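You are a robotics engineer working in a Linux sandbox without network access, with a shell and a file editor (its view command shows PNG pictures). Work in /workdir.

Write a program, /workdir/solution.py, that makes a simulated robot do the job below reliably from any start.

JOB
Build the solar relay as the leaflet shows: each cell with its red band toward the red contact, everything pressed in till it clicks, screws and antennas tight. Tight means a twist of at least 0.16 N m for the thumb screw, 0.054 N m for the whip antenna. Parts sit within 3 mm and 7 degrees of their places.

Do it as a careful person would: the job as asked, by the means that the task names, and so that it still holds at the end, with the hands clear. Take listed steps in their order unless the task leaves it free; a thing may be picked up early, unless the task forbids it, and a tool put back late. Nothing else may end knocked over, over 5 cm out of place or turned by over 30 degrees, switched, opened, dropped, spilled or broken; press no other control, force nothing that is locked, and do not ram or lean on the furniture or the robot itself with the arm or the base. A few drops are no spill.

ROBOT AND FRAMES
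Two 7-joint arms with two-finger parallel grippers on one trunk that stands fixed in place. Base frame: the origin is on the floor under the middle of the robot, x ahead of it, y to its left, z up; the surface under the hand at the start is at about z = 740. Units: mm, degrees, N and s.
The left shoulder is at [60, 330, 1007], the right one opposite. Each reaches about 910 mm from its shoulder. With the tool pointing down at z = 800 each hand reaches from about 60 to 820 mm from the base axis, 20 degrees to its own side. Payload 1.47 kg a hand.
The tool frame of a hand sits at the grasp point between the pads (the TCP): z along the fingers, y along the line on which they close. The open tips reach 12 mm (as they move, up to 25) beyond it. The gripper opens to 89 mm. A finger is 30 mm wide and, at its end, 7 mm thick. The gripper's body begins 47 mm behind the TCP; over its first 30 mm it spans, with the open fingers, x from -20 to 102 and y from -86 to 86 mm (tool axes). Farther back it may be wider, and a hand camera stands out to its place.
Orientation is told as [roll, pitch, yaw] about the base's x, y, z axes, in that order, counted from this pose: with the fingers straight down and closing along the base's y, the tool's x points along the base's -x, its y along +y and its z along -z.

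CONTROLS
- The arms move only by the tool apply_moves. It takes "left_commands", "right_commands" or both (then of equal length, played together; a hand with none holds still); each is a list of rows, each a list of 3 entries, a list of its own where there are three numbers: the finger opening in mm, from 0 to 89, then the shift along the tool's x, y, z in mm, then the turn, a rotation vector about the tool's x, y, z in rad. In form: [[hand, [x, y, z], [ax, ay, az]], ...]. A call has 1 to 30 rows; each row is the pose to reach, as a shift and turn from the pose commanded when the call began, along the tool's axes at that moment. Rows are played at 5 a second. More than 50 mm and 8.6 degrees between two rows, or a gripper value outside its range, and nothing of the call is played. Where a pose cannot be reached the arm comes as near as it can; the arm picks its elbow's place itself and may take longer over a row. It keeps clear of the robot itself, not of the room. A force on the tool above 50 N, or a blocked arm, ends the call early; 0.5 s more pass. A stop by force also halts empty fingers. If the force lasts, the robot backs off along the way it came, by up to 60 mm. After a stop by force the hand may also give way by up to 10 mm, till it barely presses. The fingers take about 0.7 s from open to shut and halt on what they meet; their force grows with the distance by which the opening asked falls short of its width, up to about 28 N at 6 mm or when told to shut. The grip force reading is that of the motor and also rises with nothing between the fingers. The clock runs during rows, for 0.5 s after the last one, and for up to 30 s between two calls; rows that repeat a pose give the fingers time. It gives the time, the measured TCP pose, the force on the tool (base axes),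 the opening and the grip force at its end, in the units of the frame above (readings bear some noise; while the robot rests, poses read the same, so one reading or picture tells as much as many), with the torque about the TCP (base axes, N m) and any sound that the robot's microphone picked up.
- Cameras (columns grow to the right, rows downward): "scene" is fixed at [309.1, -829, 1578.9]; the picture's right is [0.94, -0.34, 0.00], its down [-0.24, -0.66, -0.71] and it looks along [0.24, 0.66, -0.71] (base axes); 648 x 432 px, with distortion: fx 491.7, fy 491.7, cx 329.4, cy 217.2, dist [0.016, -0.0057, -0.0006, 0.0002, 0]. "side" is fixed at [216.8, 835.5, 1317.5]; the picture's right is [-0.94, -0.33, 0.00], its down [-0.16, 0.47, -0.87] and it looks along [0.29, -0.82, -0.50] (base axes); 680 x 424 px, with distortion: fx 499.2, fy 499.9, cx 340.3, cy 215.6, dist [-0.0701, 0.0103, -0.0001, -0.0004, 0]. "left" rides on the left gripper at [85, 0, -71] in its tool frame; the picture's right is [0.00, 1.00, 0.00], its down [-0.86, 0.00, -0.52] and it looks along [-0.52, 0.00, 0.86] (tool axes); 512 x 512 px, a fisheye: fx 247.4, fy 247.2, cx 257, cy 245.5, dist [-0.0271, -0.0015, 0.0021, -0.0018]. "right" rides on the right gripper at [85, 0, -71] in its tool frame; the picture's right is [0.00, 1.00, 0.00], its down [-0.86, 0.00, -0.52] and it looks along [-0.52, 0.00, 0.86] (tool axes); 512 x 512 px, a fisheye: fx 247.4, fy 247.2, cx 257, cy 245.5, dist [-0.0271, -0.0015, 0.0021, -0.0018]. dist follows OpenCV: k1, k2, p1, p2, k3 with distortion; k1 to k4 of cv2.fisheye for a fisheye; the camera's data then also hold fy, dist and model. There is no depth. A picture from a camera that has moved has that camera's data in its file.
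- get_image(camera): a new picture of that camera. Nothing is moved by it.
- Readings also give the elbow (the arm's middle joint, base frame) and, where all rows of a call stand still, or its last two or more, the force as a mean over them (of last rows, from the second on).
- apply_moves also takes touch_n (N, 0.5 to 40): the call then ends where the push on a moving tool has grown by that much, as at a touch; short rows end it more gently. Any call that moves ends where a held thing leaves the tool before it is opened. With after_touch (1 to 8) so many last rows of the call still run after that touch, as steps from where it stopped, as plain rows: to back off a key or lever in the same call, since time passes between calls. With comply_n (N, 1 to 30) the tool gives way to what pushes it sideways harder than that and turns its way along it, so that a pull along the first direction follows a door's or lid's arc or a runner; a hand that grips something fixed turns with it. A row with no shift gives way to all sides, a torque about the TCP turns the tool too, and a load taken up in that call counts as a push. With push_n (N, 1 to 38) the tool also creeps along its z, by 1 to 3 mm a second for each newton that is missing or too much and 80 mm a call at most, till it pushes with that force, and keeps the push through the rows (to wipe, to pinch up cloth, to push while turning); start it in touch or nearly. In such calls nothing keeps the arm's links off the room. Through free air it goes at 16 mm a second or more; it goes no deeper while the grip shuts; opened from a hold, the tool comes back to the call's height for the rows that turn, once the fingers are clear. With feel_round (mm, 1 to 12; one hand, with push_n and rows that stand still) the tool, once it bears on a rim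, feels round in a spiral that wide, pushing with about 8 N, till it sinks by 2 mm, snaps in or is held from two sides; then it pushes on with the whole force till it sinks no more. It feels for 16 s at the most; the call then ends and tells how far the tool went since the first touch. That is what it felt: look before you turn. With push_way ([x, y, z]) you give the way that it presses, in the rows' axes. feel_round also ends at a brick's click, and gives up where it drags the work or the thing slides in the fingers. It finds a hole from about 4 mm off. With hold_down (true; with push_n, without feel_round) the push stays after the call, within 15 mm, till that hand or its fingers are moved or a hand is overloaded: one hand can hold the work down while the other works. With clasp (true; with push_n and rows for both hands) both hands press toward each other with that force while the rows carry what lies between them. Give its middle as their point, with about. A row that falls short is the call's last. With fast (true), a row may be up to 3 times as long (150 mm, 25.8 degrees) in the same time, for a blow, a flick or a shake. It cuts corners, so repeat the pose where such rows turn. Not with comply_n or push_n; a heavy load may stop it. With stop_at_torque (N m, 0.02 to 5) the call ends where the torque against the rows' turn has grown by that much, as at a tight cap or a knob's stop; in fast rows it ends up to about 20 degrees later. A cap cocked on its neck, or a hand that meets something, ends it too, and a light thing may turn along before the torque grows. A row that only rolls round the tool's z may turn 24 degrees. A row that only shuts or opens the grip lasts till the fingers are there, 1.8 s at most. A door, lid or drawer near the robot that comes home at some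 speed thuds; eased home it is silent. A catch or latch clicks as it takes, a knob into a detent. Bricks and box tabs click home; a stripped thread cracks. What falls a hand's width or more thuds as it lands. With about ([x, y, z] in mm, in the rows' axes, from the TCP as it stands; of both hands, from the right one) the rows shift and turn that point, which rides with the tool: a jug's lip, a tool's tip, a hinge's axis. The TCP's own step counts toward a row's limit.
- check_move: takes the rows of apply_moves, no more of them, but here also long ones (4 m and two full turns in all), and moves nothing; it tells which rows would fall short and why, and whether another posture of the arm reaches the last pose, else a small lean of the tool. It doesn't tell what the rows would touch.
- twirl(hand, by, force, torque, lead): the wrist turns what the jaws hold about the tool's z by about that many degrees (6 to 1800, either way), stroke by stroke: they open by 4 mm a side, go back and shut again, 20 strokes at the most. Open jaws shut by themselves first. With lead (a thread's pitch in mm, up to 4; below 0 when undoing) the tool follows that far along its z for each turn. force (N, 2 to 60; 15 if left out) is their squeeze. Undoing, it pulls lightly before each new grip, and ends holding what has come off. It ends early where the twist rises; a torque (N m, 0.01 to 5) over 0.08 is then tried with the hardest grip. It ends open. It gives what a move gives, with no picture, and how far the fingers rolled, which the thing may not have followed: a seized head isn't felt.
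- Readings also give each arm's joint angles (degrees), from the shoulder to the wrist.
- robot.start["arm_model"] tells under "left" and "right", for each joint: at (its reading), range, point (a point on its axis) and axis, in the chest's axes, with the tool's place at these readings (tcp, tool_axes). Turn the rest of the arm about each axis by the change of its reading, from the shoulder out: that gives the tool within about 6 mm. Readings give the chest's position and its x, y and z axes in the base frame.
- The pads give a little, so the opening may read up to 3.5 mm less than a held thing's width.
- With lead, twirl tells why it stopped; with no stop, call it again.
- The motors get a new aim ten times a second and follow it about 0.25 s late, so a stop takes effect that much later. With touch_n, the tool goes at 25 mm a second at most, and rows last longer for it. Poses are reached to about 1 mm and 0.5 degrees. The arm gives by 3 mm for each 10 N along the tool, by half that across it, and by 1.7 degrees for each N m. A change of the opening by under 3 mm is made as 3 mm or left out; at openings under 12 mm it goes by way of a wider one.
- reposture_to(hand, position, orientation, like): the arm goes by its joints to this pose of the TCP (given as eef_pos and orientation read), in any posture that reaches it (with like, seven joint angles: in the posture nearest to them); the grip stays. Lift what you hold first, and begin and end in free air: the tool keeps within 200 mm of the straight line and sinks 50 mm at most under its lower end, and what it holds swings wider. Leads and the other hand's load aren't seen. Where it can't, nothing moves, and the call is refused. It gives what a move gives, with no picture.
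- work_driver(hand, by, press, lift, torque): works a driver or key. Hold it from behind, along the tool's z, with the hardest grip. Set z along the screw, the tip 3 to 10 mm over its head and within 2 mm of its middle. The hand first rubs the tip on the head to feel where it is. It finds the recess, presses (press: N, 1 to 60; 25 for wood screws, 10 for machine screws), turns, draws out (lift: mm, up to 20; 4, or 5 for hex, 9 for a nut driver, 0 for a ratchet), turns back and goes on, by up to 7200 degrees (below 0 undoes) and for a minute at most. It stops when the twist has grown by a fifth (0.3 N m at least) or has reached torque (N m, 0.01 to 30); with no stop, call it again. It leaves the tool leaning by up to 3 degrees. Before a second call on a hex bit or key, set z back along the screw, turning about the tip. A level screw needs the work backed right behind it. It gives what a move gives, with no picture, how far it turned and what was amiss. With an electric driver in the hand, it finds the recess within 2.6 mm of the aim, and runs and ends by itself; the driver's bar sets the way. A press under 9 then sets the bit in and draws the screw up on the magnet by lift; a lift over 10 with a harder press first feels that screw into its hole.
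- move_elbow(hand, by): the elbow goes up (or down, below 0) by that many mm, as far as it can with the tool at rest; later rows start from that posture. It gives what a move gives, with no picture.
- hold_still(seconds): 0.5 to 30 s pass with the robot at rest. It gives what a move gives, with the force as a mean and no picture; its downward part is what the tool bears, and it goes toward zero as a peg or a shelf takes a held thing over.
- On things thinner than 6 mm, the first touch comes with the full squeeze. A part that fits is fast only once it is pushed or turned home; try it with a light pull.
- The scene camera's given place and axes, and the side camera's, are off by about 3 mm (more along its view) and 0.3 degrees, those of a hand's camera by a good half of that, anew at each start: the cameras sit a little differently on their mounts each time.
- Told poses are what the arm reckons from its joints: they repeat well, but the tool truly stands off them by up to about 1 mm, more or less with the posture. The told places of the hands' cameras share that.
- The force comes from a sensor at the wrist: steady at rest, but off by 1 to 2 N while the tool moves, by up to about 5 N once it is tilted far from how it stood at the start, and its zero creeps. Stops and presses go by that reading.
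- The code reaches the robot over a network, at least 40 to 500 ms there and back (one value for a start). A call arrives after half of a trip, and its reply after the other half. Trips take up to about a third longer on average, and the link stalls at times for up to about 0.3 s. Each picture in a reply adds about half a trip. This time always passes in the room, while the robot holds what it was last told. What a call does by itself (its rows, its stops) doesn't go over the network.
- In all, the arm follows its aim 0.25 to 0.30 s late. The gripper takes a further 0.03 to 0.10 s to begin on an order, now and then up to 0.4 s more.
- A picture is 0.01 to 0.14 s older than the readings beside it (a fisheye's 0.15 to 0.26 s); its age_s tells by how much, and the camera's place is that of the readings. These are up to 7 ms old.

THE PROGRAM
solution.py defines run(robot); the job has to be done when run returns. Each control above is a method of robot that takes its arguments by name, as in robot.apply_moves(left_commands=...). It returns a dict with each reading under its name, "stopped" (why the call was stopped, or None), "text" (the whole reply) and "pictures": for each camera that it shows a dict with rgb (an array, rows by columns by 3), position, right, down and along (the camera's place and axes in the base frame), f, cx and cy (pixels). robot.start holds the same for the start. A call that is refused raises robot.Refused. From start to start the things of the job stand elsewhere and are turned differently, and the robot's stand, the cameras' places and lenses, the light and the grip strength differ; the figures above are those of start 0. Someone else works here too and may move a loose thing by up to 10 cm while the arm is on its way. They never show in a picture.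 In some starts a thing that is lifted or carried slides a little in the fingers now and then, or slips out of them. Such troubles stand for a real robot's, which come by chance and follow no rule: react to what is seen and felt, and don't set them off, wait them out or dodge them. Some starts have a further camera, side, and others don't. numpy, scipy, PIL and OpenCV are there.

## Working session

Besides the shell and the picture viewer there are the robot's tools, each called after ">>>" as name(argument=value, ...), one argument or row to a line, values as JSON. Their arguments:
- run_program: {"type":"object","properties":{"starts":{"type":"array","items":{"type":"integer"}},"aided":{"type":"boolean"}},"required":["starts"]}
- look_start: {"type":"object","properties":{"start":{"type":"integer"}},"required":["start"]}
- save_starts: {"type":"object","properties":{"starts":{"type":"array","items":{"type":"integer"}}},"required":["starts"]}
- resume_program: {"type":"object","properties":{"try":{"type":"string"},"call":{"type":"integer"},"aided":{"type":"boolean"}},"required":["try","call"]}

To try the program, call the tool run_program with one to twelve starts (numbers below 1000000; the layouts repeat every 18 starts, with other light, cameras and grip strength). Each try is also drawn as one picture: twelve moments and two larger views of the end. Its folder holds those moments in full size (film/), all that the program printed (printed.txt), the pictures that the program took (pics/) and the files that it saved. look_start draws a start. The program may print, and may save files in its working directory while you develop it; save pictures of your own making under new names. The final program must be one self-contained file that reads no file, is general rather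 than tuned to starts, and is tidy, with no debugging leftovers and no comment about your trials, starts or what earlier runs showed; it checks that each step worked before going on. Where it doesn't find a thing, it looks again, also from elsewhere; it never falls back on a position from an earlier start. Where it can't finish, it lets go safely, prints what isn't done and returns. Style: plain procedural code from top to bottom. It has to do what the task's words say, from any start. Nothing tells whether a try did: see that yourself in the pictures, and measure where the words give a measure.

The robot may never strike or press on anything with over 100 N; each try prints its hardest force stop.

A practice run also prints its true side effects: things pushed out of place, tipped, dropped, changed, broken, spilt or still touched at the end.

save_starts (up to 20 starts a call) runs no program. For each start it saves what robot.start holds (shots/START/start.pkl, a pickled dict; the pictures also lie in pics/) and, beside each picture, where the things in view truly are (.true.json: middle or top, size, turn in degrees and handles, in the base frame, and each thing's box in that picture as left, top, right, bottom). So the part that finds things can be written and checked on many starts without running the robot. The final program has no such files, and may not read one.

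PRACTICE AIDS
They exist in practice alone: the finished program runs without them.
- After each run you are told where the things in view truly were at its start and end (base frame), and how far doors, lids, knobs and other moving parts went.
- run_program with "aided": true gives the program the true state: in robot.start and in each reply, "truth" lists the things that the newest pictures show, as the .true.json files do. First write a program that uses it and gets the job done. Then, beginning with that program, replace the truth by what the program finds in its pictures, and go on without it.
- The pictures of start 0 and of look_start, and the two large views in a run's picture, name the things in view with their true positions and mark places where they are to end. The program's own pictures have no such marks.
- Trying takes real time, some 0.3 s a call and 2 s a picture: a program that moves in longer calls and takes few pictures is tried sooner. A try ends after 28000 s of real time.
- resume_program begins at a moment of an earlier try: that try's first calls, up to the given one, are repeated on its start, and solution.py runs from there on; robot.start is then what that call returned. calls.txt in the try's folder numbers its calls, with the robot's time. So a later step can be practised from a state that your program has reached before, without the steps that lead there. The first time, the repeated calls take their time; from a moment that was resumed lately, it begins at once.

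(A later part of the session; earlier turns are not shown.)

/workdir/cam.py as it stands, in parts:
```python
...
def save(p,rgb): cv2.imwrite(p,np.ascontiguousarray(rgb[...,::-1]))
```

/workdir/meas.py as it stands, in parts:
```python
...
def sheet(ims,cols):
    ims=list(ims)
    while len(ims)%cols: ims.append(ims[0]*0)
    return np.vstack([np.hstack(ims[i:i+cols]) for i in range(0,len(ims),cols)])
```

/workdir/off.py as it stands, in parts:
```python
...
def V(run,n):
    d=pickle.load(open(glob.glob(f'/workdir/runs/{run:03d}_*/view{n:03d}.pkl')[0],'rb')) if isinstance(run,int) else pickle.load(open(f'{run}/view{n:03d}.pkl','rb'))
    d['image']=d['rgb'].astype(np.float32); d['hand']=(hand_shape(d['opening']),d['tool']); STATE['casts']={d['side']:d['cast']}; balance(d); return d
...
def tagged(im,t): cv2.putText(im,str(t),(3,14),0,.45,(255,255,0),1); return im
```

>>> run_program(
  starts=[0,1,2,3],
  aided=true,
)

```text
start 0: the program ran to its end; ended at 54 s after 26 calls; force stops 0; side effects: none; picture: runs/010_start0/film.png
truly, at the start (base frame, mm): relay case middle [579.0, -105.0, 758.0], turned -91.0 degrees; drying capsule middle [726.0, -4.0, 755.0], turned -20.0 degrees; drying capsule middle [370.0, 59.0, 755.0], turned 119.0 degrees; relay lid middle [442.0, -395.0, 765.0], turned -138.0 degrees; radio module middle [448.0, -226.0, 749.0], turned 101.0 degrees; position module middle [466.0, -105.0, 749.0], turned 38.0 degrees; charger module middle [771.0, 250.0, 750.0], turned -180.0 degrees; sensor module middle [556.0, 55.0, 756.0], turned 149.0 degrees; lithium cell middle [568.0, 369.0, 749.0], turned -163.0 degrees; lithium cell middle [341.0, 111.0, 749.0], turned 117.0 degrees; fuse middle [686.0,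 -97.0, 743.0], turned -105.0 degrees; cell keeper middle [352.0, 258.0, 746.0], turned 80.0 degrees; cell keeper middle [690.0, 188.0, 746.0], turned -140.0 degrees; thumb screw middle [765.0, -518.0, 751.0], turned -166.0 degrees; thumb screw middle [699.0, -191.0, 751.0], turned -37.0 degrees; vent cap middle [758.0, -137.0, 749.0], turned -108.0 degrees
truly, at the end (base frame, mm): relay case middle [579.0, -105.0, 758.0], turned -91.0 degrees; drying capsule middle [726.0, -4.0, 755.0], turned -20.0 degrees; drying capsule middle [370.0, 59.0, 755.0], turned 119.0 degrees; relay lid middle [442.0, -395.0, 765.0], turned -138.0 degrees; radio module middle [448.0, -226.0, 749.0], turned 101.0 degrees; position module middle [466.0, -105.0, 749.0], turned 38.0 degrees; charger module middle [771.0, 250.0, 750.0], turned -180.0 degrees; sensor module middle [556.0, 55.0, 756.0], turned 149.0 degrees; lithium cell middle [568.0, 369.0, 749.0], turned -163.0 degrees; lithium cell middle [341.0, 111.0, 749.0], turned 117.0 degrees; fuse middle [686.0, -97.0, 743.0], turned -105.0 degrees; cell keeper middle [352.0, 258.0, 746.0], turned 80.0 degrees; cell keeper middle [690.0, 188.0, 746.0], turned -140.0 degrees; thumb screw middle [765.0, -518.0, 751.0], turned -166.0 degrees; thumb screw middle [699.0, -191.0, 751.0], turned -37.0 degrees; vent cap middle [758.0, -137.0, 749.0], turned -108.0 degrees
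right 0.67 [-0.32  0.07 -1.36 -0.06 -0.04 -0.01]
left 0.76 [ 1.91  0.41 -0.03 -0.09  0.   -0.04]
real 49 13:05:57

start 1: the program ran to its end; ended at 52 s after 26 calls; force stops 0; side effects: none; picture: runs/010_start1/film.png
truly, at the start (base frame, mm): relay case middle [429.0, -157.0, 758.0], turned 22.0 degrees; drying capsule middle [668.0, -179.0, 755.0], turned -58.0 degrees; drying capsule middle [680.0, -50.0, 755.0], turned -109.0 degrees; relay lid middle [542.0, -390.0, 765.0], turned 85.0 degrees; radio module middle [427.0, 123.0, 749.0], turned -127.0 degrees; position module middle [365.0, 22.0, 749.0], turned -108.0 degrees; charger module middle [557.0, 254.0, 750.0], turned -91.0 degrees; sensor module middle [509.0, 232.0, 750.0], turned 172.0 degrees; lithium cell middle [742.0, 230.0, 749.0], turned -176.0 degrees; lithium cell middle [722.0, 7.0, 749.0], turned -84.0 degrees; fuse middle [589.0, -245.0, 743.0], turned 134.0 degrees; cell keeper middle [428.0, -13.0, 746.0], turned 111.0 degrees; cell keeper middle [631.0, -89.0, 746.0], turned 91.0 degrees; thumb screw middle [617.0, -625.0, 751.0], turned -98.0 degrees; thumb screw middle [697.0, -119.0, 751.0], turned 63.0 degrees; vent cap middle [654.0, -570.0, 749.0], turned 159.0 degrees
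truly, at the end (base frame, mm): relay case middle [429.0, -157.0, 758.0], turned 22.0 degrees; drying capsule middle [668.0, -179.0, 755.0], turned -58.0 degrees; drying capsule middle [680.0, -50.0, 755.0], turned -109.0 degrees; relay lid middle [542.0, -390.0, 765.0], turned 85.0 degrees; radio module middle [427.0, 123.0, 749.0], turned -127.0 degrees; position module middle [365.0, 22.0, 749.0], turned -108.0 degrees; charger module middle [557.0, 254.0, 750.0], turned -91.0 degrees; sensor module middle [509.0, 232.0, 750.0], turned 172.0 degrees; lithium cell middle [742.0, 230.0, 749.0], turned -176.0 degrees; lithium cell middle [722.0, 7.0, 749.0], turned -84.0 degrees; fuse middle [589.0, -245.0, 743.0], turned 134.0 degrees; cell keeper middle [428.0, -13.0, 746.0], turned 111.0 degrees; cell keeper middle [631.0, -89.0, 746.0], turned 91.0 degrees; thumb screw middle [617.0, -625.0, 751.0], turned -98.0 degrees; thumb screw middle [697.0, -119.0, 751.0], turned 63.0 degrees; vent cap middle [654.0, -570.0, 749.0], turned 159.0 degrees
right 0.73 [ 1.39 -0.54  0.81 -0.06  0.02 -0.13]
left 0.77 [ 1.36  1.3  -0.92 -0.09 -0.11 -0.03]
real 48 13:05:56

start 2: the program ran to its end; ended at 45 s after 26 calls; force stops 0; side effects: none; picture: runs/010_start2/film.png
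truly, at the start (base frame, mm): relay case middle [627.0, -243.0, 758.0], turned 89.0 degrees; drying capsule middle [753.0, -187.0, 755.0], turned -87.0 degrees; drying capsule middle [537.0, -305.0, 755.0], turned -24.0 degrees; relay lid middle [378.0, -448.0, 765.0], turned 78.0 degrees; radio module middle [613.0, 161.0, 749.0], turned -124.0 degrees; position module middle [502.0, -403.0, 749.0], turned -154.0 degrees; charger module middle [754.0, 82.0, 750.0], turned -174.0 degrees; sensor module middle [489.0, -175.0, 750.0], turned 68.0 degrees; lithium cell middle [626.0, 106.0, 749.0], turned 108.0 degrees; lithium cell middle [463.0, 127.0, 749.0], turned -39.0 degrees; fuse middle [544.0, -44.0, 749.0], turned 16.0 degrees; cell keeper middle [402.0, 32.0, 746.0], turned -149.0 degrees; cell keeper middle [386.0, 124.0, 746.0], turned 155.0 degrees; thumb screw middle [867.0, -601.0, 751.0], turned 44.0 degrees; thumb screw middle [747.0, -499.0, 751.0], turned -62.0 degrees; vent cap middle [548.0, -550.0, 749.0], turned 12.0 degrees
truly, at the end (base frame, mm): relay case middle [627.0, -243.0, 758.0], turned 89.0 degrees; drying capsule middle [753.0, -187.0, 755.0], turned -87.0 degrees; drying capsule middle [537.0, -305.0, 755.0], turned -24.0 degrees; relay lid middle [378.0, -448.0, 765.0], turned 78.0 degrees; radio module middle [613.0, 161.0, 749.0], turned -124.0 degrees; position module middle [502.0, -403.0, 749.0], turned -154.0 degrees; charger module middle [754.0, 82.0, 750.0], turned -174.0 degrees; sensor module middle [489.0, -175.0, 750.0], turned 68.0 degrees; lithium cell middle [626.0, 106.0, 749.0], turned 108.0 degrees; lithium cell middle [463.0, 127.0, 749.0], turned -39.0 degrees; fuse middle [544.0, -44.0, 749.0],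 turned 16.0 degrees; cell keeper middle [402.0, 32.0, 746.0], turned -149.0 degrees; cell keeper middle [386.0, 124.0, 746.0], turned 155.0 degrees; thumb screw middle [867.0, -601.0, 751.0], turned 44.0 degrees; thumb screw middle [747.0, -499.0, 751.0], turned -62.0 degrees; vent cap middle [548.0, -550.0, 749.0], turned 12.0 degrees
right 0.62 [-0.65 -0.21  1.69 -0.06  0.04  0.05]
left 0.78 [ 1.38  1.28 -3.46 -0.03  0.12 -0.15]
real 45 13:05:53

start 3: the program ran to its end; ended at 46 s after 26 calls; force stops 0; side effects: none; picture: runs/010_start3/film.png
truly, at the start (base frame, mm): relay case middle [448.0, -171.0, 758.0], turned 84.0 degrees; drying capsule middle [653.0, -59.0, 755.0], turned -178.0 degrees; drying capsule middle [436.0, 120.0, 755.0], turned 21.0 degrees; relay lid middle [546.0, -462.0, 765.0], turned -101.0 degrees; radio module middle [704.0, -25.0, 749.0], turned 41.0 degrees; position module middle [371.0, 57.0, 749.0], turned 86.0 degrees; charger module middle [667.0, -134.0, 750.0], turned 59.0 degrees; sensor module middle [862.0, 117.0, 750.0], turned -52.0 degrees; lithium cell middle [599.0, 261.0, 749.0], turned -98.0 degrees; lithium cell middle [683.0, 330.0, 749.0], turned -114.0 degrees; fuse middle [434.0, -10.0, 743.0], turned -180.0 degrees; cell keeper middle [720.0, 210.0, 746.0], turned 129.0 degrees; cell keeper middle [730.0, 24.0, 746.0], turned 4.0 degrees; thumb screw middle [609.0, -112.0, 751.0], turned -111.0 degrees; thumb screw middle [572.0, -179.0, 751.0], turned -20.0 degrees; vent cap middle [728.0, -529.0, 749.0], turned 51.0 degrees
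truly, at the end (base frame, mm): relay case middle [448.0, -171.0, 758.0], turned 84.0 degrees; drying capsule middle [653.0, -59.0, 755.0], turned -178.0 degrees; drying capsule middle [436.0, 120.0, 755.0], turned 21.0 degrees; relay lid middle [546.0, -462.0, 765.0], turned -101.0 degrees; radio module middle [704.0, -25.0, 749.0], turned 41.0 degrees; position module middle [371.0, 57.0, 749.0], turned 86.0 degrees; charger module middle [667.0, -134.0, 750.0], turned 59.0 degrees; sensor module middle [862.0, 117.0, 750.0], turned -52.0 degrees; lithium cell middle [599.0, 261.0, 749.0], turned -98.0 degrees; lithium cell middle [683.0, 330.0, 749.0], turned -114.0 degrees; fuse middle [434.0, -10.0, 743.0], turned -180.0 degrees; cell keeper middle [720.0, 210.0, 746.0], turned 129.0 degrees; cell keeper middle [730.0, 24.0, 746.0], turned 4.0 degrees; thumb screw middle [609.0, -112.0, 751.0], turned -111.0 degrees; thumb screw middle [572.0, -179.0, 751.0], turned -20.0 degrees; vent cap middle [728.0, -529.0, 749.0], turned 51.0 degrees
right 0.6 [ 3.06  1.15 -3.2  -0.03  0.08 -0.06]
left 0.75 [ 0.62  1.14 -3.2  -0.1  -0.07 -0.04]
real 45 13:05:53
```

```bash
ls /workdir/runs
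```

```text
002_start1
003_start0
004_start0
005_start0
006_start0
007_start0
008_start0
009_start0
010_start0
010_start1
010_start2
010_start3
```

>>> run_program(
  starts=[4,5,6,7,8,9,10,11,12,13,14,16],
  aided=true,
)

```text
start 4: the program ran to its end; ended at 39 s after 26 calls; force stops 0; side effects: none; picture: runs/011_start4/film.png
truly, at the start (base frame, mm): relay case middle [479.0, -176.0, 758.0], turned -42.0 degrees; drying capsule middle [767.0, 258.0, 755.0], turned 39.0 degrees; drying capsule middle [404.0, -24.0, 755.0], turned 135.0 degrees; relay lid middle [582.0, -427.0, 765.0], turned -90.0 degrees; radio module middle [577.0, 8.0, 755.0], turned -9.0 degrees; position module middle [782.0, 136.0, 749.0], turned 147.0 degrees; charger module middle [692.0, 211.0, 750.0], turned -56.0 degrees; sensor module middle [477.0, 331.0, 750.0], turned -38.0 degrees; lithium cell middle [713.0, -159.0, 749.0], turned 161.0 degrees; lithium cell middle [700.0, 124.0, 749.0], turned -35.0 degrees; fuse middle [639.0, 251.0, 743.0], turned -13.0 degrees; cell keeper middle [600.0, 222.0, 746.0], turned -84.0 degrees; cell keeper middle [391.0, 150.0, 746.0], turned -81.0 degrees; thumb screw middle [712.0, -321.0, 751.0], turned 12.0 degrees; thumb screw middle [459.0, -350.0, 751.0], turned 22.0 degrees; vent cap middle [889.0, -557.0, 749.0], turned 109.0 degrees
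truly, at the end (base frame, mm): relay case middle [479.0, -176.0, 758.0], turned -42.0 degrees; drying capsule middle [767.0, 258.0, 755.0], turned 39.0 degrees; drying capsule middle [404.0, -24.0, 755.0], turned 135.0 degrees; relay lid middle [582.0, -427.0, 765.0], turned -90.0 degrees; radio module middle [577.0, 8.0, 755.0], turned -9.0 degrees; position module middle [782.0, 136.0, 749.0], turned 147.0 degrees; charger module middle [692.0, 211.0, 750.0], turned -56.0 degrees; sensor module middle [477.0, 331.0, 750.0], turned -38.0 degrees; lithium cell middle [713.0, -159.0, 749.0], turned 161.0 degrees; lithium cell middle [700.0, 124.0, 749.0], turned -35.0 degrees; fuse middle [639.0, 251.0, 743.0], turned -13.0 degrees; cell keeper middle [600.0, 222.0, 746.0], turned -84.0 degrees; cell keeper middle [391.0, 150.0, 746.0], turned -81.0 degrees; thumb screw middle [712.0, -321.0, 751.0], turned 12.0 degrees; thumb screw middle [459.0, -350.0, 751.0], turned 22.0 degrees; vent cap middle [889.0, -557.0, 749.0], turned 109.0 degrees
right 0.75 [-0.18  0.15 -0.43 -0.04  0.01  0.06]
left 0.71 [-0.85  1.49 -1.88  0.05  0.02 -0.27]
real 44 13:07:39

start 5: the program ran to its end; ended at 46 s after 26 calls; force stops 0; side effects: none; picture: runs/011_start5/film.png
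truly, at the start (base frame, mm): relay case middle [567.0, -179.0, 758.0], turned -85.0 degrees; drying capsule middle [461.0, -111.0, 755.0], turned -14.0 degrees; drying capsule middle [716.0, 276.0, 755.0], turned 146.0 degrees; relay lid middle [579.0, -484.0, 765.0], turned -109.0 degrees; radio module middle [742.0, -111.0, 749.0], turned -104.0 degrees; position module middle [438.0, -217.0, 749.0], turned -15.0 degrees; charger module middle [721.0, -23.0, 750.0], turned 8.0 degrees; sensor module middle [482.0, 233.0, 750.0], turned 168.0 degrees; lithium cell middle [435.0, 82.0, 749.0], turned 11.0 degrees; lithium cell middle [661.0, 294.0, 749.0], turned -19.0 degrees; fuse middle [408.0, -109.0, 743.0], turned 54.0 degrees; cell keeper middle [412.0, -28.0, 746.0], turned -15.0 degrees; cell keeper middle [691.0, 171.0, 746.0], turned -69.0 degrees; thumb screw middle [679.0, -133.0, 751.0], turned 175.0 degrees; thumb screw middle [876.0, -494.0, 751.0], turned 34.0 degrees; vent cap middle [743.0, -193.0, 749.0], turned 117.0 degrees
truly, at the end (base frame, mm): relay case middle [567.0, -179.0, 758.0], turned -85.0 degrees; drying capsule middle [461.0, -111.0, 755.0], turned -14.0 degrees; drying capsule middle [716.0, 276.0, 755.0], turned 146.0 degrees; relay lid middle [579.0, -484.0, 765.0], turned -109.0 degrees; radio module middle [742.0, -111.0, 749.0], turned -104.0 degrees; position module middle [438.0, -217.0, 749.0], turned -15.0 degrees; charger module middle [721.0, -23.0, 750.0], turned 8.0 degrees; sensor module middle [482.0, 233.0, 750.0], turned 168.0 degrees; lithium cell middle [435.0, 82.0, 749.0], turned 11.0 degrees; lithium cell middle [661.0, 294.0, 749.0], turned -19.0 degrees; fuse middle [408.0, -109.0, 743.0],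 turned 54.0 degrees; cell keeper middle [412.0, -28.0, 746.0], turned -15.0 degrees; cell keeper middle [691.0, 171.0, 746.0], turned -69.0 degrees; thumb screw middle [679.0, -133.0, 751.0], turned 175.0 degrees; thumb screw middle [876.0, -494.0, 751.0], turned 34.0 degrees; vent cap middle [743.0, -193.0, 749.0], turned 117.0 degrees
right 0.65 [-2.09  1.53  1.76 -0.04 -0.01 -0.09]
left 0.72 [-1.57 -0.68 -0.08 -0.18 -0.    0.08]
real 48 13:07:43

start 6: the program ran to its end; ended at 51 s after 26 calls; force stops 0; side effects: none; picture: runs/011_start6/film.png
truly, at the start (base frame, mm): relay case middle [608.0, -204.0, 758.0], turned -88.0 degrees; drying capsule middle [451.0, 300.0, 755.0], turned -11.0 degrees; drying capsule middle [468.0, -180.0, 755.0], turned 155.0 degrees; relay lid middle [515.0, -457.0, 765.0], turned -79.0 degrees; radio module middle [753.0, -16.0, 749.0], turned 112.0 degrees; position module middle [510.0, 27.0, 755.0], turned -177.0 degrees; charger module middle [639.0, 233.0, 750.0], turned -119.0 degrees; sensor module middle [617.0, -23.0, 756.0], turned 46.0 degrees; lithium cell middle [494.0, -95.0, 749.0], turned 162.0 degrees; lithium cell middle [417.0, -245.0, 749.0], turned -69.0 degrees; fuse middle [386.0, -142.0, 743.0], turned -179.0 degrees; cell keeper middle [414.0, 157.0, 746.0], turned -28.0 degrees; cell keeper middle [407.0, -30.0, 746.0], turned -150.0 degrees; thumb screw middle [736.0, -225.0, 751.0], turned -168.0 degrees; thumb screw middle [720.0, -152.0, 751.0], turned -169.0 degrees; vent cap middle [848.0, -476.0, 749.0], turned 146.0 degrees
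truly, at the end (base frame, mm): relay case middle [608.0, -204.0, 758.0], turned -88.0 degrees; drying capsule middle [451.0, 300.0, 755.0], turned -11.0 degrees; drying capsule middle [468.0, -180.0, 755.0], turned 155.0 degrees; relay lid middle [515.0, -457.0, 765.0], turned -79.0 degrees; radio module middle [753.0, -16.0, 749.0], turned 112.0 degrees; position module middle [510.0, 27.0, 755.0], turned -177.0 degrees; charger module middle [639.0, 233.0, 750.0], turned -119.0 degrees; sensor module middle [617.0, -23.0, 756.0], turned 46.0 degrees; lithium cell middle [494.0, -95.0, 749.0], turned 162.0 degrees; lithium cell middle [417.0, -245.0, 749.0], turned -69.0 degrees; fuse middle [386.0, -142.0, 743.0], turned -179.0 degrees; cell keeper middle [414.0, 157.0, 746.0], turned -28.0 degrees; cell keeper middle [407.0, -30.0, 746.0], turned -150.0 degrees; thumb screw middle [736.0, -225.0, 751.0], turned -168.0 degrees; thumb screw middle [720.0, -152.0, 751.0], turned -169.0 degrees; vent cap middle [848.0, -476.0, 749.0], turned 146.0 degrees
right 0.74 [ 0.66  0.78 -1.22 -0.04 -0.09 -0.11]
left 0.73 [ 1.63  0.7  -2.57  0.02 -0.07 -0.14]
real 46 13:07:58

start 7: the program ran to its end; ended at 42 s after 26 calls; force stops 0; side effects: none; picture: runs/011_start7/film.png
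truly, at the start (base frame, mm): relay case middle [603.0, -202.0, 758.0], turned -97.0 degrees; drying capsule middle [593.0, 279.0, 755.0], turned 101.0 degrees; drying capsule middle [683.0, 58.0, 755.0], turned 57.0 degrees; relay lid middle [610.0, -522.0, 765.0], turned 87.0 degrees; radio module middle [408.0, -198.0, 749.0], turned 15.0 degrees; position module middle [519.0, -45.0, 755.0], turned -46.0 degrees; charger module middle [496.0, 264.0, 750.0], turned -124.0 degrees; sensor module middle [709.0, -44.0, 750.0], turned 87.0 degrees; lithium cell middle [766.0, 132.0, 749.0], turned -97.0 degrees; lithium cell middle [325.0, 119.0, 749.0], turned 120.0 degrees; fuse middle [702.0, 160.0, 743.0], turned -96.0 degrees; cell keeper middle [730.0, 58.0, 746.0], turned 112.0 degrees; cell keeper middle [618.0, 208.0, 746.0], turned 73.0 degrees; thumb screw middle [747.0, -268.0, 751.0], turned 89.0 degrees; thumb screw middle [741.0, -339.0, 757.0], turned -134.0 degrees; vent cap middle [413.0, -400.0, 749.0], turned 9.0 degrees
truly, at the end (base frame, mm): relay case middle [603.0, -202.0, 758.0], turned -97.0 degrees; drying capsule middle [593.0, 279.0, 755.0], turned 101.0 degrees; drying capsule middle [683.0, 58.0, 755.0], turned 57.0 degrees; relay lid middle [610.0, -522.0, 765.0], turned 87.0 degrees; radio module middle [408.0, -198.0, 749.0], turned 15.0 degrees; position module middle [519.0, -45.0, 755.0], turned -46.0 degrees; charger module middle [496.0, 264.0, 750.0], turned -124.0 degrees; sensor module middle [709.0, -44.0, 750.0], turned 87.0 degrees; lithium cell middle [766.0, 132.0, 749.0], turned -97.0 degrees; lithium cell middle [325.0, 119.0, 749.0], turned 120.0 degrees; fuse middle [702.0, 160.0, 743.0], turned -96.0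 degrees; cell keeper middle [730.0, 58.0, 746.0], turned 112.0 degrees; cell keeper middle [618.0, 208.0, 746.0], turned 73.0 degrees; thumb screw middle [747.0, -268.0, 751.0], turned 89.0 degrees; thumb screw middle [741.0, -339.0, 757.0], turned -134.0 degrees; vent cap middle [413.0, -400.0, 749.0], turned 9.0 degrees
right 0.7 [-1.01  1.22  0.14 -0.04 -0.11  0.05]
left 0.8 [-0.17 -1.23  0.54 -0.08 -0.01  0.02]
real 46 13:07:19

start 8: the program ran to its end; ended at 52 s after 26 calls; force stops 0; side effects: none; picture: runs/011_start8/film.png
truly, at the start (base frame, mm): relay case middle [660.0, -274.0, 758.0], turned -178.0 degrees; drying capsule middle [418.0, 59.0, 755.0], turned 74.0 degrees; drying capsule middle [515.0, -93.0, 761.0], turned 85.0 degrees; relay lid middle [503.0, -550.0, 765.0], turned -25.0 degrees; radio module middle [496.0, -183.0, 752.0], turned -87.0 degrees; position module middle [728.0, 149.0, 749.0], turned 79.0 degrees; charger module middle [735.0, -155.0, 750.0], turned -91.0 degrees; sensor module middle [581.0, -393.0, 750.0], turned 146.0 degrees; lithium cell middle [651.0, -19.0, 749.0], turned 62.0 degrees; lithium cell middle [485.0, 52.0, 749.0], turned -94.0 degrees; fuse middle [434.0, -148.0, 749.0], turned 74.0 degrees; cell keeper middle [592.0, 28.0, 746.0], turned 91.0 degrees; cell keeper middle [511.0, 184.0, 746.0], turned -52.0 degrees; thumb screw middle [710.0, -386.0, 751.0], turned 155.0 degrees; thumb screw middle [796.0, -567.0, 751.0], turned -96.0 degrees; vent cap middle [662.0, -456.0, 749.0], turned -103.0 degrees
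truly, at the end (base frame, mm): relay case middle [660.0, -274.0, 758.0], turned -178.0 degrees; drying capsule middle [418.0, 59.0, 755.0], turned 74.0 degrees; drying capsule middle [515.0, -93.0, 761.0], turned 85.0 degrees; relay lid middle [503.0, -550.0, 765.0], turned -25.0 degrees; radio module middle [496.0, -183.0, 752.0], turned -87.0 degrees; position module middle [728.0, 149.0, 749.0], turned 79.0 degrees; charger module middle [735.0, -155.0, 750.0], turned -91.0 degrees; sensor module middle [581.0, -393.0, 750.0], turned 146.0 degrees; lithium cell middle [651.0, -19.0, 749.0], turned 62.0 degrees; lithium cell middle [485.0, 52.0, 749.0], turned -94.0 degrees; fuse middle [434.0, -148.0, 749.0], turned 74.0 degrees; cell keeper middle [592.0, 28.0, 746.0], turned 91.0 degrees; cell keeper middle [511.0, 184.0, 746.0], turned -52.0 degrees; thumb screw middle [710.0, -386.0, 751.0], turned 155.0 degrees; thumb screw middle [796.0, -567.0, 751.0], turned -96.0 degrees; vent cap middle [662.0, -456.0, 749.0], turned -103.0 degrees
right 0.78 [ 0.21  0.04 -1.56 -0.08 -0.07 -0.03]
left 0.77 [ 0.58  0.05 -0.82 -0.25  0.06  0.02]
real 51 13:07:46

start 9: the program ran to its end; ended at 44 s after 26 calls; force stops 0; side effects: none; picture: runs/011_start9/film.png
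truly, at the start (base frame, mm): relay case middle [504.0, -182.0, 758.0], turned 179.0 degrees; drying capsule middle [650.0, -61.0, 755.0], turned 59.0 degrees; drying capsule middle [706.0, -198.0, 755.0], turned 18.0 degrees; relay lid middle [408.0, -407.0, 765.0], turned -74.0 degrees; radio module middle [689.0, 184.0, 749.0], turned 56.0 degrees; position module middle [780.0, 151.0, 749.0], turned 106.0 degrees; charger module middle [756.0, 86.0, 750.0], turned 26.0 degrees; sensor module middle [605.0, 290.0, 750.0], turned -95.0 degrees; lithium cell middle [703.0, -40.0, 749.0], turned -150.0 degrees; lithium cell middle [575.0, 220.0, 753.0], turned -169.0 degrees; fuse middle [436.0, -79.0, 743.0], turned -81.0 degrees; cell keeper middle [545.0, -51.0, 746.0], turned -174.0 degrees; cell keeper middle [446.0, 263.0, 746.0], turned 62.0 degrees; thumb screw middle [730.0, -272.0, 751.0], turned 20.0 degrees; thumb screw middle [724.0, -577.0, 751.0], turned -103.0 degrees; vent cap middle [643.0, -284.0, 749.0], turned 86.0 degrees
truly, at the end (base frame, mm): relay case middle [504.0, -182.0, 758.0], turned 179.0 degrees; drying capsule middle [650.0, -61.0, 755.0], turned 59.0 degrees; drying capsule middle [706.0, -198.0, 755.0], turned 18.0 degrees; relay lid middle [408.0, -407.0, 765.0], turned -74.0 degrees; radio module middle [689.0, 184.0, 749.0], turned 56.0 degrees; position module middle [780.0, 151.0, 749.0], turned 106.0 degrees; charger module middle [756.0, 86.0, 750.0], turned 26.0 degrees; sensor module middle [605.0, 290.0, 750.0], turned -95.0 degrees; lithium cell middle [703.0, -40.0, 749.0], turned -150.0 degrees; lithium cell middle [575.0, 220.0, 753.0], turned -169.0 degrees; fuse middle [436.0, -79.0, 743.0], turned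 -81.0 degrees; cell keeper middle [545.0, -51.0, 746.0], turned -174.0 degrees; cell keeper middle [446.0, 263.0, 746.0], turned 62.0 degrees; thumb screw middle [730.0, -272.0, 751.0], turned 20.0 degrees; thumb screw middle [724.0, -577.0, 751.0], turned -103.0 degrees; vent cap middle [643.0, -284.0, 749.0], turned 86.0 degrees
right 0.73 [-0.73 -0.48  0.6   0.02 -0.04  0.01]
left 0.75 [-3.    0.9  -0.13 -0.14 -0.03  0.11]
real 44 13:07:18

start 10: the program ran to its end; ended at 44 s after 26 calls; force stops 0; side effects: none; picture: runs/011_start10/film.png
truly, at the start (base frame, mm): relay case middle [476.0, -280.0, 758.0], turned -160.0 degrees; drying capsule middle [597.0, -409.0, 755.0], turned 8.0 degrees; drying capsule middle [557.0, -163.0, 755.0], turned 8.0 degrees; relay lid middle [544.0, -538.0, 765.0], turned -14.0 degrees; radio module middle [421.0, 84.0, 749.0], turned 176.0 degrees; position module middle [363.0, -65.0, 749.0], turned 47.0 degrees; charger module middle [620.0, 165.0, 750.0], turned -76.0 degrees; sensor module middle [644.0, -359.0, 750.0], turned -118.0 degrees; lithium cell middle [735.0, -133.0, 749.0], turned -112.0 degrees; lithium cell middle [352.0, 117.0, 749.0], turned -17.0 degrees; fuse middle [666.0, 78.0, 743.0], turned -21.0 degrees; cell keeper middle [522.0, 157.0, 746.0], turned -52.0 degrees; cell keeper middle [441.0, 180.0, 746.0], turned -10.0 degrees; thumb screw middle [660.0, -189.0, 751.0], turned -117.0 degrees; thumb screw middle [756.0, -243.0, 751.0], turned 116.0 degrees; vent cap middle [677.0, -289.0, 749.0], turned -4.0 degrees
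truly, at the end (base frame, mm): relay case middle [476.0, -280.0, 758.0], turned -160.0 degrees; drying capsule middle [597.0, -409.0, 755.0], turned 8.0 degrees; drying capsule middle [557.0, -163.0, 755.0], turned 8.0 degrees; relay lid middle [544.0, -538.0, 765.0], turned -14.0 degrees; radio module middle [421.0, 84.0, 749.0], turned 176.0 degrees; position module middle [363.0, -65.0, 749.0], turned 47.0 degrees; charger module middle [620.0, 165.0, 750.0], turned -76.0 degrees; sensor module middle [644.0, -359.0, 750.0], turned -118.0 degrees; lithium cell middle [735.0, -133.0, 749.0], turned -112.0 degrees; lithium cell middle [352.0, 117.0, 749.0], turned -17.0 degrees; fuse middle [666.0, 78.0, 743.0], turned -21.0 degrees; cell keeper middle [522.0, 157.0, 746.0], turned -52.0 degrees; cell keeper middle [441.0, 180.0, 746.0], turned -10.0 degrees; thumb screw middle [660.0, -189.0, 751.0], turned -117.0 degrees; thumb screw middle [756.0, -243.0, 751.0], turned 116.0 degrees; vent cap middle [677.0, -289.0, 749.0], turned -4.0 degrees
right 0.59 [-1.83  1.65  3.39 -0.01 -0.01 -0.08]
left 0.65 [ 1.43 -1.15 -1.58 -0.03  0.03  0.  ]
real 43 13:07:55

start 11: the program ran to its end; ended at 40 s after 26 calls; force stops 0; side effects: none; picture: runs/011_start11/film.png
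truly, at the start (base frame, mm): relay case middle [532.0, -164.0, 758.0], turned -8.0 degrees; drying capsule middle [702.0, -39.0, 755.0], turned -9.0 degrees; drying capsule middle [616.0, 268.0, 755.0], turned -102.0 degrees; relay lid middle [538.0, -416.0, 765.0], turned 7.0 degrees; radio module middle [423.0, -34.0, 749.0], turned -125.0 degrees; position module middle [432.0, 40.0, 749.0], turned -154.0 degrees; charger module middle [621.0, -5.0, 750.0], turned 10.0 degrees; sensor module middle [660.0, 161.0, 750.0], turned 112.0 degrees; lithium cell middle [372.0, 288.0, 749.0], turned 149.0 degrees; lithium cell middle [693.0, 56.0, 749.0], turned 78.0 degrees; fuse middle [723.0, 102.0, 743.0], turned 60.0 degrees; cell keeper middle [674.0, 394.0, 746.0], turned 82.0 degrees; cell keeper middle [675.0, 267.0, 746.0], turned 86.0 degrees; thumb screw middle [707.0, -213.0, 751.0], turned -58.0 degrees; thumb screw middle [631.0, -300.0, 751.0], turned -97.0 degrees; vent cap middle [693.0, -134.0, 749.0], turned -146.0 degrees
truly, at the end (base frame, mm): relay case middle [532.0, -164.0, 758.0], turned -8.0 degrees; drying capsule middle [702.0, -39.0, 755.0], turned -9.0 degrees; drying capsule middle [616.0, 268.0, 755.0], turned -102.0 degrees; relay lid middle [538.0, -416.0, 765.0], turned 7.0 degrees; radio module middle [423.0, -34.0, 749.0], turned -125.0 degrees; position module middle [432.0, 40.0, 749.0], turned -154.0 degrees; charger module middle [621.0, -5.0, 750.0], turned 10.0 degrees; sensor module middle [660.0, 161.0, 750.0], turned 112.0 degrees; lithium cell middle [372.0, 288.0, 749.0], turned 149.0 degrees; lithium cell middle [693.0, 56.0, 749.0], turned 78.0 degrees; fuse middle [723.0, 102.0, 743.0], turned 60.0 degrees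; cell keeper middle [674.0, 394.0, 746.0], turned 82.0 degrees; cell keeper middle [675.0, 267.0, 746.0], turned 86.0 degrees; thumb screw middle [707.0, -213.0, 751.0], turned -58.0 degrees; thumb screw middle [631.0, -300.0, 751.0], turned -97.0 degrees; vent cap middle [693.0, -134.0, 749.0], turned -146.0 degrees
right 0.73 [ 0.6   1.04 -0.57 -0.05 -0.03  0.1 ]
left 0.78 [ 1.56 -1.14  0.26 -0.12 -0.03  0.04]
real 47 13:07:42

start 12: the program ran to its end; ended at 44 s after 26 calls; force stops 0; side effects: none; picture: runs/011_start12/film.png
truly, at the start (base frame, mm): relay case middle [558.0, -170.0, 758.0], turned -173.0 degrees; drying capsule middle [720.0, -99.0, 755.0], turned -139.0 degrees; drying capsule middle [725.0, -250.0, 755.0], turned 104.0 degrees; relay lid middle [543.0, -396.0, 765.0], turned 92.0 degrees; radio module middle [373.0, 87.0, 749.0], turned 39.0 degrees; position module middle [793.0, 350.0, 749.0], turned 78.0 degrees; charger module middle [673.0, 216.0, 750.0], turned 4.0 degrees; sensor module middle [731.0, 279.0, 750.0], turned 94.0 degrees; lithium cell middle [536.0, 118.0, 755.0], turned 176.0 degrees; lithium cell middle [540.0, 328.0, 749.0], turned 158.0 degrees; fuse middle [490.0, 300.0, 743.0], turned -57.0 degrees; cell keeper middle [352.0, -18.0, 746.0], turned 39.0 degrees; cell keeper middle [438.0, 257.0, 746.0], turned 94.0 degrees; thumb screw middle [730.0, -12.0, 751.0], turned 75.0 degrees; thumb screw middle [559.0, -574.0, 751.0], turned 9.0 degrees; vent cap middle [760.0, -365.0, 749.0], turned -35.0 degrees
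truly, at the end (base frame, mm): relay case middle [558.0, -170.0, 758.0], turned -173.0 degrees; drying capsule middle [720.0, -99.0, 755.0], turned -139.0 degrees; drying capsule middle [725.0, -250.0, 755.0], turned 104.0 degrees; relay lid middle [543.0, -396.0, 765.0], turned 92.0 degrees; radio module middle [373.0, 87.0, 749.0], turned 39.0 degrees; position module middle [793.0, 350.0, 749.0], turned 78.0 degrees; charger module middle [673.0, 216.0, 750.0], turned 4.0 degrees; sensor module middle [731.0, 279.0, 750.0], turned 94.0 degrees; lithium cell middle [536.0, 118.0, 755.0], turned 176.0 degrees; lithium cell middle [540.0, 328.0, 749.0], turned 158.0 degrees; fuse middle [490.0, 300.0, 743.0], turned -57.0 degrees; cell keeper middle [352.0, -18.0, 746.0], turned 39.0 degrees; cell keeper middle [438.0, 257.0, 746.0], turned 94.0 degrees; thumb screw middle [730.0, -12.0, 751.0], turned 75.0 degrees; thumb screw middle [559.0, -574.0, 751.0], turned 9.0 degrees; vent cap middle [760.0, -365.0, 749.0], turned -35.0 degrees
right 0.72 [-2.33  0.8   3.   -0.04  0.05  0.04]
left 0.77 [ 2.32 -0.89 -1.76 -0.16  0.06 -0.05]
real 43 13:07:55

start 13: the program ran to its end; ended at 44 s after 26 calls; force stops 0; side effects: none; picture: runs/011_start13/film.png
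truly, at the start (base frame, mm): relay case middle [613.0, -164.0, 758.0], turned 92.0 degrees; drying capsule middle [628.0, 227.0, 755.0], turned 54.0 degrees; drying capsule middle [704.0, -320.0, 755.0], turned -128.0 degrees; relay lid middle [397.0, -341.0, 765.0], turned 169.0 degrees; radio module middle [600.0, -10.0, 752.0], turned 60.0 degrees; position module middle [426.0, -128.0, 749.0], turned -157.0 degrees; charger module middle [749.0, 25.0, 750.0], turned 23.0 degrees; sensor module middle [742.0, -87.0, 750.0], turned -109.0 degrees; lithium cell middle [457.0, 220.0, 749.0], turned -180.0 degrees; lithium cell middle [422.0, -43.0, 749.0], turned 136.0 degrees; fuse middle [570.0, 296.0, 743.0], turned 72.0 degrees; cell keeper middle [340.0, -16.0, 746.0], turned 64.0 degrees; cell keeper middle [761.0, 238.0, 746.0], turned -123.0 degrees; thumb screw middle [489.0, -214.0, 751.0], turned -32.0 degrees; thumb screw middle [806.0, -456.0, 751.0], turned 42.0 degrees; vent cap middle [729.0, -247.0, 749.0], turned 10.0 degrees
truly, at the end (base frame, mm): relay case middle [613.0, -164.0, 758.0], turned 92.0 degrees; drying capsule middle [628.0, 227.0, 755.0], turned 54.0 degrees; drying capsule middle [704.0, -320.0, 755.0], turned -128.0 degrees; relay lid middle [397.0, -341.0, 765.0], turned 169.0 degrees; radio module middle [600.0, -10.0, 752.0], turned 60.0 degrees; position module middle [426.0, -128.0, 749.0], turned -157.0 degrees; charger module middle [749.0, 25.0, 750.0], turned 23.0 degrees; sensor module middle [742.0, -87.0, 750.0], turned -109.0 degrees; lithium cell middle [457.0, 220.0, 749.0], turned -180.0 degrees; lithium cell middle [422.0, -43.0, 749.0], turned 136.0 degrees; fuse middle [570.0, 296.0, 743.0], turned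 72.0 degrees; cell keeper middle [340.0, -16.0, 746.0], turned 64.0 degrees; cell keeper middle [761.0, 238.0, 746.0], turned -123.0 degrees; thumb screw middle [489.0, -214.0, 751.0], turned -32.0 degrees; thumb screw middle [806.0, -456.0, 751.0], turned 42.0 degrees; vent cap middle [729.0, -247.0, 749.0], turned 10.0 degrees
right 0.74 [ 2.02 -1.11 -1.66  0.02 -0.03  0.05]
left 0.81 [ 0.96  0.3  -0.11  0.04 -0.03 -0.14]
real 46 13:07:58

start 14: the program ran to its end; ended at 47 s after 26 calls; force stops 0; side effects: none; picture: runs/011_start14/film.png
truly, at the start (base frame, mm): relay case middle [516.0, -215.0, 758.0], turned 169.0 degrees; drying capsule middle [582.0, -75.0, 755.0], turned 79.0 degrees; drying capsule middle [696.0, -186.0, 755.0], turned -93.0 degrees; relay lid middle [501.0, -502.0, 765.0], turned 99.0 degrees; radio module middle [783.0, 229.0, 749.0], turned 52.0 degrees; position module middle [692.0, 263.0, 749.0], turned 53.0 degrees; charger module middle [479.0, -9.0, 750.0], turned -13.0 degrees; sensor module middle [555.0, 241.0, 750.0], turned -146.0 degrees; lithium cell middle [602.0, -18.0, 754.0], turned 25.0 degrees; lithium cell middle [737.0, 117.0, 749.0], turned 25.0 degrees; fuse middle [693.0, 209.0, 743.0], turned -173.0 degrees; cell keeper middle [535.0, 287.0, 746.0], turned 173.0 degrees; cell keeper middle [348.0, 133.0, 746.0], turned -158.0 degrees; thumb screw middle [747.0, -177.0, 751.0], turned 58.0 degrees; thumb screw middle [667.0, -96.0, 751.0], turned -10.0 degrees; vent cap middle [724.0, -231.0, 749.0], turned -89.0 degrees
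truly, at the end (base frame, mm): relay case middle [516.0, -215.0, 758.0], turned 169.0 degrees; drying capsule middle [582.0, -75.0, 755.0], turned 79.0 degrees; drying capsule middle [696.0, -186.0, 755.0], turned -93.0 degrees; relay lid middle [501.0, -502.0, 765.0], turned 99.0 degrees; radio module middle [783.0, 229.0, 749.0], turned 52.0 degrees; position module middle [692.0, 263.0, 749.0], turned 53.0 degrees; charger module middle [479.0, -9.0, 750.0], turned -13.0 degrees; sensor module middle [555.0, 241.0, 750.0], turned -146.0 degrees; lithium cell middle [602.0, -18.0, 754.0], turned 25.0 degrees; lithium cell middle [737.0, 117.0, 749.0], turned 25.0 degrees; fuse middle [693.0, 209.0, 743.0], turned -173.0 degrees; cell keeper middle [535.0, 287.0, 746.0], turned 173.0 degrees; cell keeper middle [348.0, 133.0, 746.0], turned -158.0 degrees; thumb screw middle [747.0, -177.0, 751.0], turned 58.0 degrees; thumb screw middle [667.0, -96.0, 751.0], turned -10.0 degrees; vent cap middle [724.0, -231.0, 749.0], turned -89.0 degrees
right 0.68 [ 2.02  0.8  -2.44 -0.06 -0.03  0.14]
left 0.63 [ 0.12  1.21 -1.65  0.12 -0.01 -0.09]
real 47 13:07:21

start 16: the program ran to its end; ended at 46 s after 26 calls; force stops 0; side effects: none; picture: runs/011_start16/film.png
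truly, at the start (base frame, mm): relay case middle [458.0, -69.0, 758.0], turned 168.0 degrees; drying capsule middle [480.0, 145.0, 748.0], turned -90.0 degrees; drying capsule middle [457.0, 46.0, 755.0], turned 175.0 degrees; relay lid middle [588.0, -378.0, 765.0], turned -78.0 degrees; radio module middle [686.0, -164.0, 749.0], turned 39.0 degrees; position module middle [702.0, -105.0, 749.0], turned 60.0 degrees; charger module middle [382.0, 55.0, 750.0], turned -105.0 degrees; sensor module middle [414.0, 124.0, 750.0], turned -161.0 degrees; lithium cell middle [409.0, 187.0, 749.0], turned -61.0 degrees; lithium cell middle [775.0, 329.0, 749.0], turned -4.0 degrees; fuse middle [691.0, -217.0, 743.0], turned -31.0 degrees; cell keeper middle [515.0, 275.0, 746.0], turned -107.0 degrees; cell keeper middle [793.0, 174.0, 746.0], turned 98.0 degrees; thumb screw middle [557.0, -203.0, 751.0], turned -1.0 degrees; thumb screw middle [390.0, -219.0, 751.0], turned 153.0 degrees; vent cap middle [740.0, -257.0, 749.0], turned 17.0 degrees
truly, at the end (base frame, mm): relay case middle [458.0, -69.0, 758.0], turned 168.0 degrees; drying capsule middle [480.0, 145.0, 748.0], turned -90.0 degrees; drying capsule middle [457.0, 46.0, 755.0], turned 175.0 degrees; relay lid middle [588.0, -378.0, 765.0], turned -78.0 degrees; radio module middle [686.0, -164.0, 749.0], turned 39.0 degrees; position module middle [702.0, -105.0, 749.0], turned 60.0 degrees; charger module middle [382.0, 55.0, 750.0], turned -105.0 degrees; sensor module middle [414.0, 124.0, 750.0], turned -161.0 degrees; lithium cell middle [409.0, 187.0, 749.0], turned -61.0 degrees; lithium cell middle [775.0, 329.0, 749.0], turned -4.0 degrees; fuse middle [691.0, -217.0, 743.0], turned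 -31.0 degrees; cell keeper middle [515.0, 275.0, 746.0], turned -107.0 degrees; cell keeper middle [793.0, 174.0, 746.0], turned 98.0 degrees; thumb screw middle [557.0, -203.0, 751.0], turned -1.0 degrees; thumb screw middle [390.0, -219.0, 751.0], turned 153.0 degrees; vent cap middle [740.0, -257.0, 749.0], turned 17.0 degrees
right 0.68 [ 1.31  1.25  0.97  0.11  0.11 -0.04]
left 0.76 [ 2.37  0.78 -2.78 -0.27 -0.    0.22]
real 46 13:07:21
```

```bash
cd /workdir
cat > t2.py <<'E'
from off import *
ims=[tagged(np.clip(V('runs/011_start6',n)['image'],0,255).astype(np.uint8),n) for n in (1,3,4,6,7,8,9,10,11)]
save('v/a.png',sheet(ims,3))
E
python t2.py
```

```text
(no output)
```

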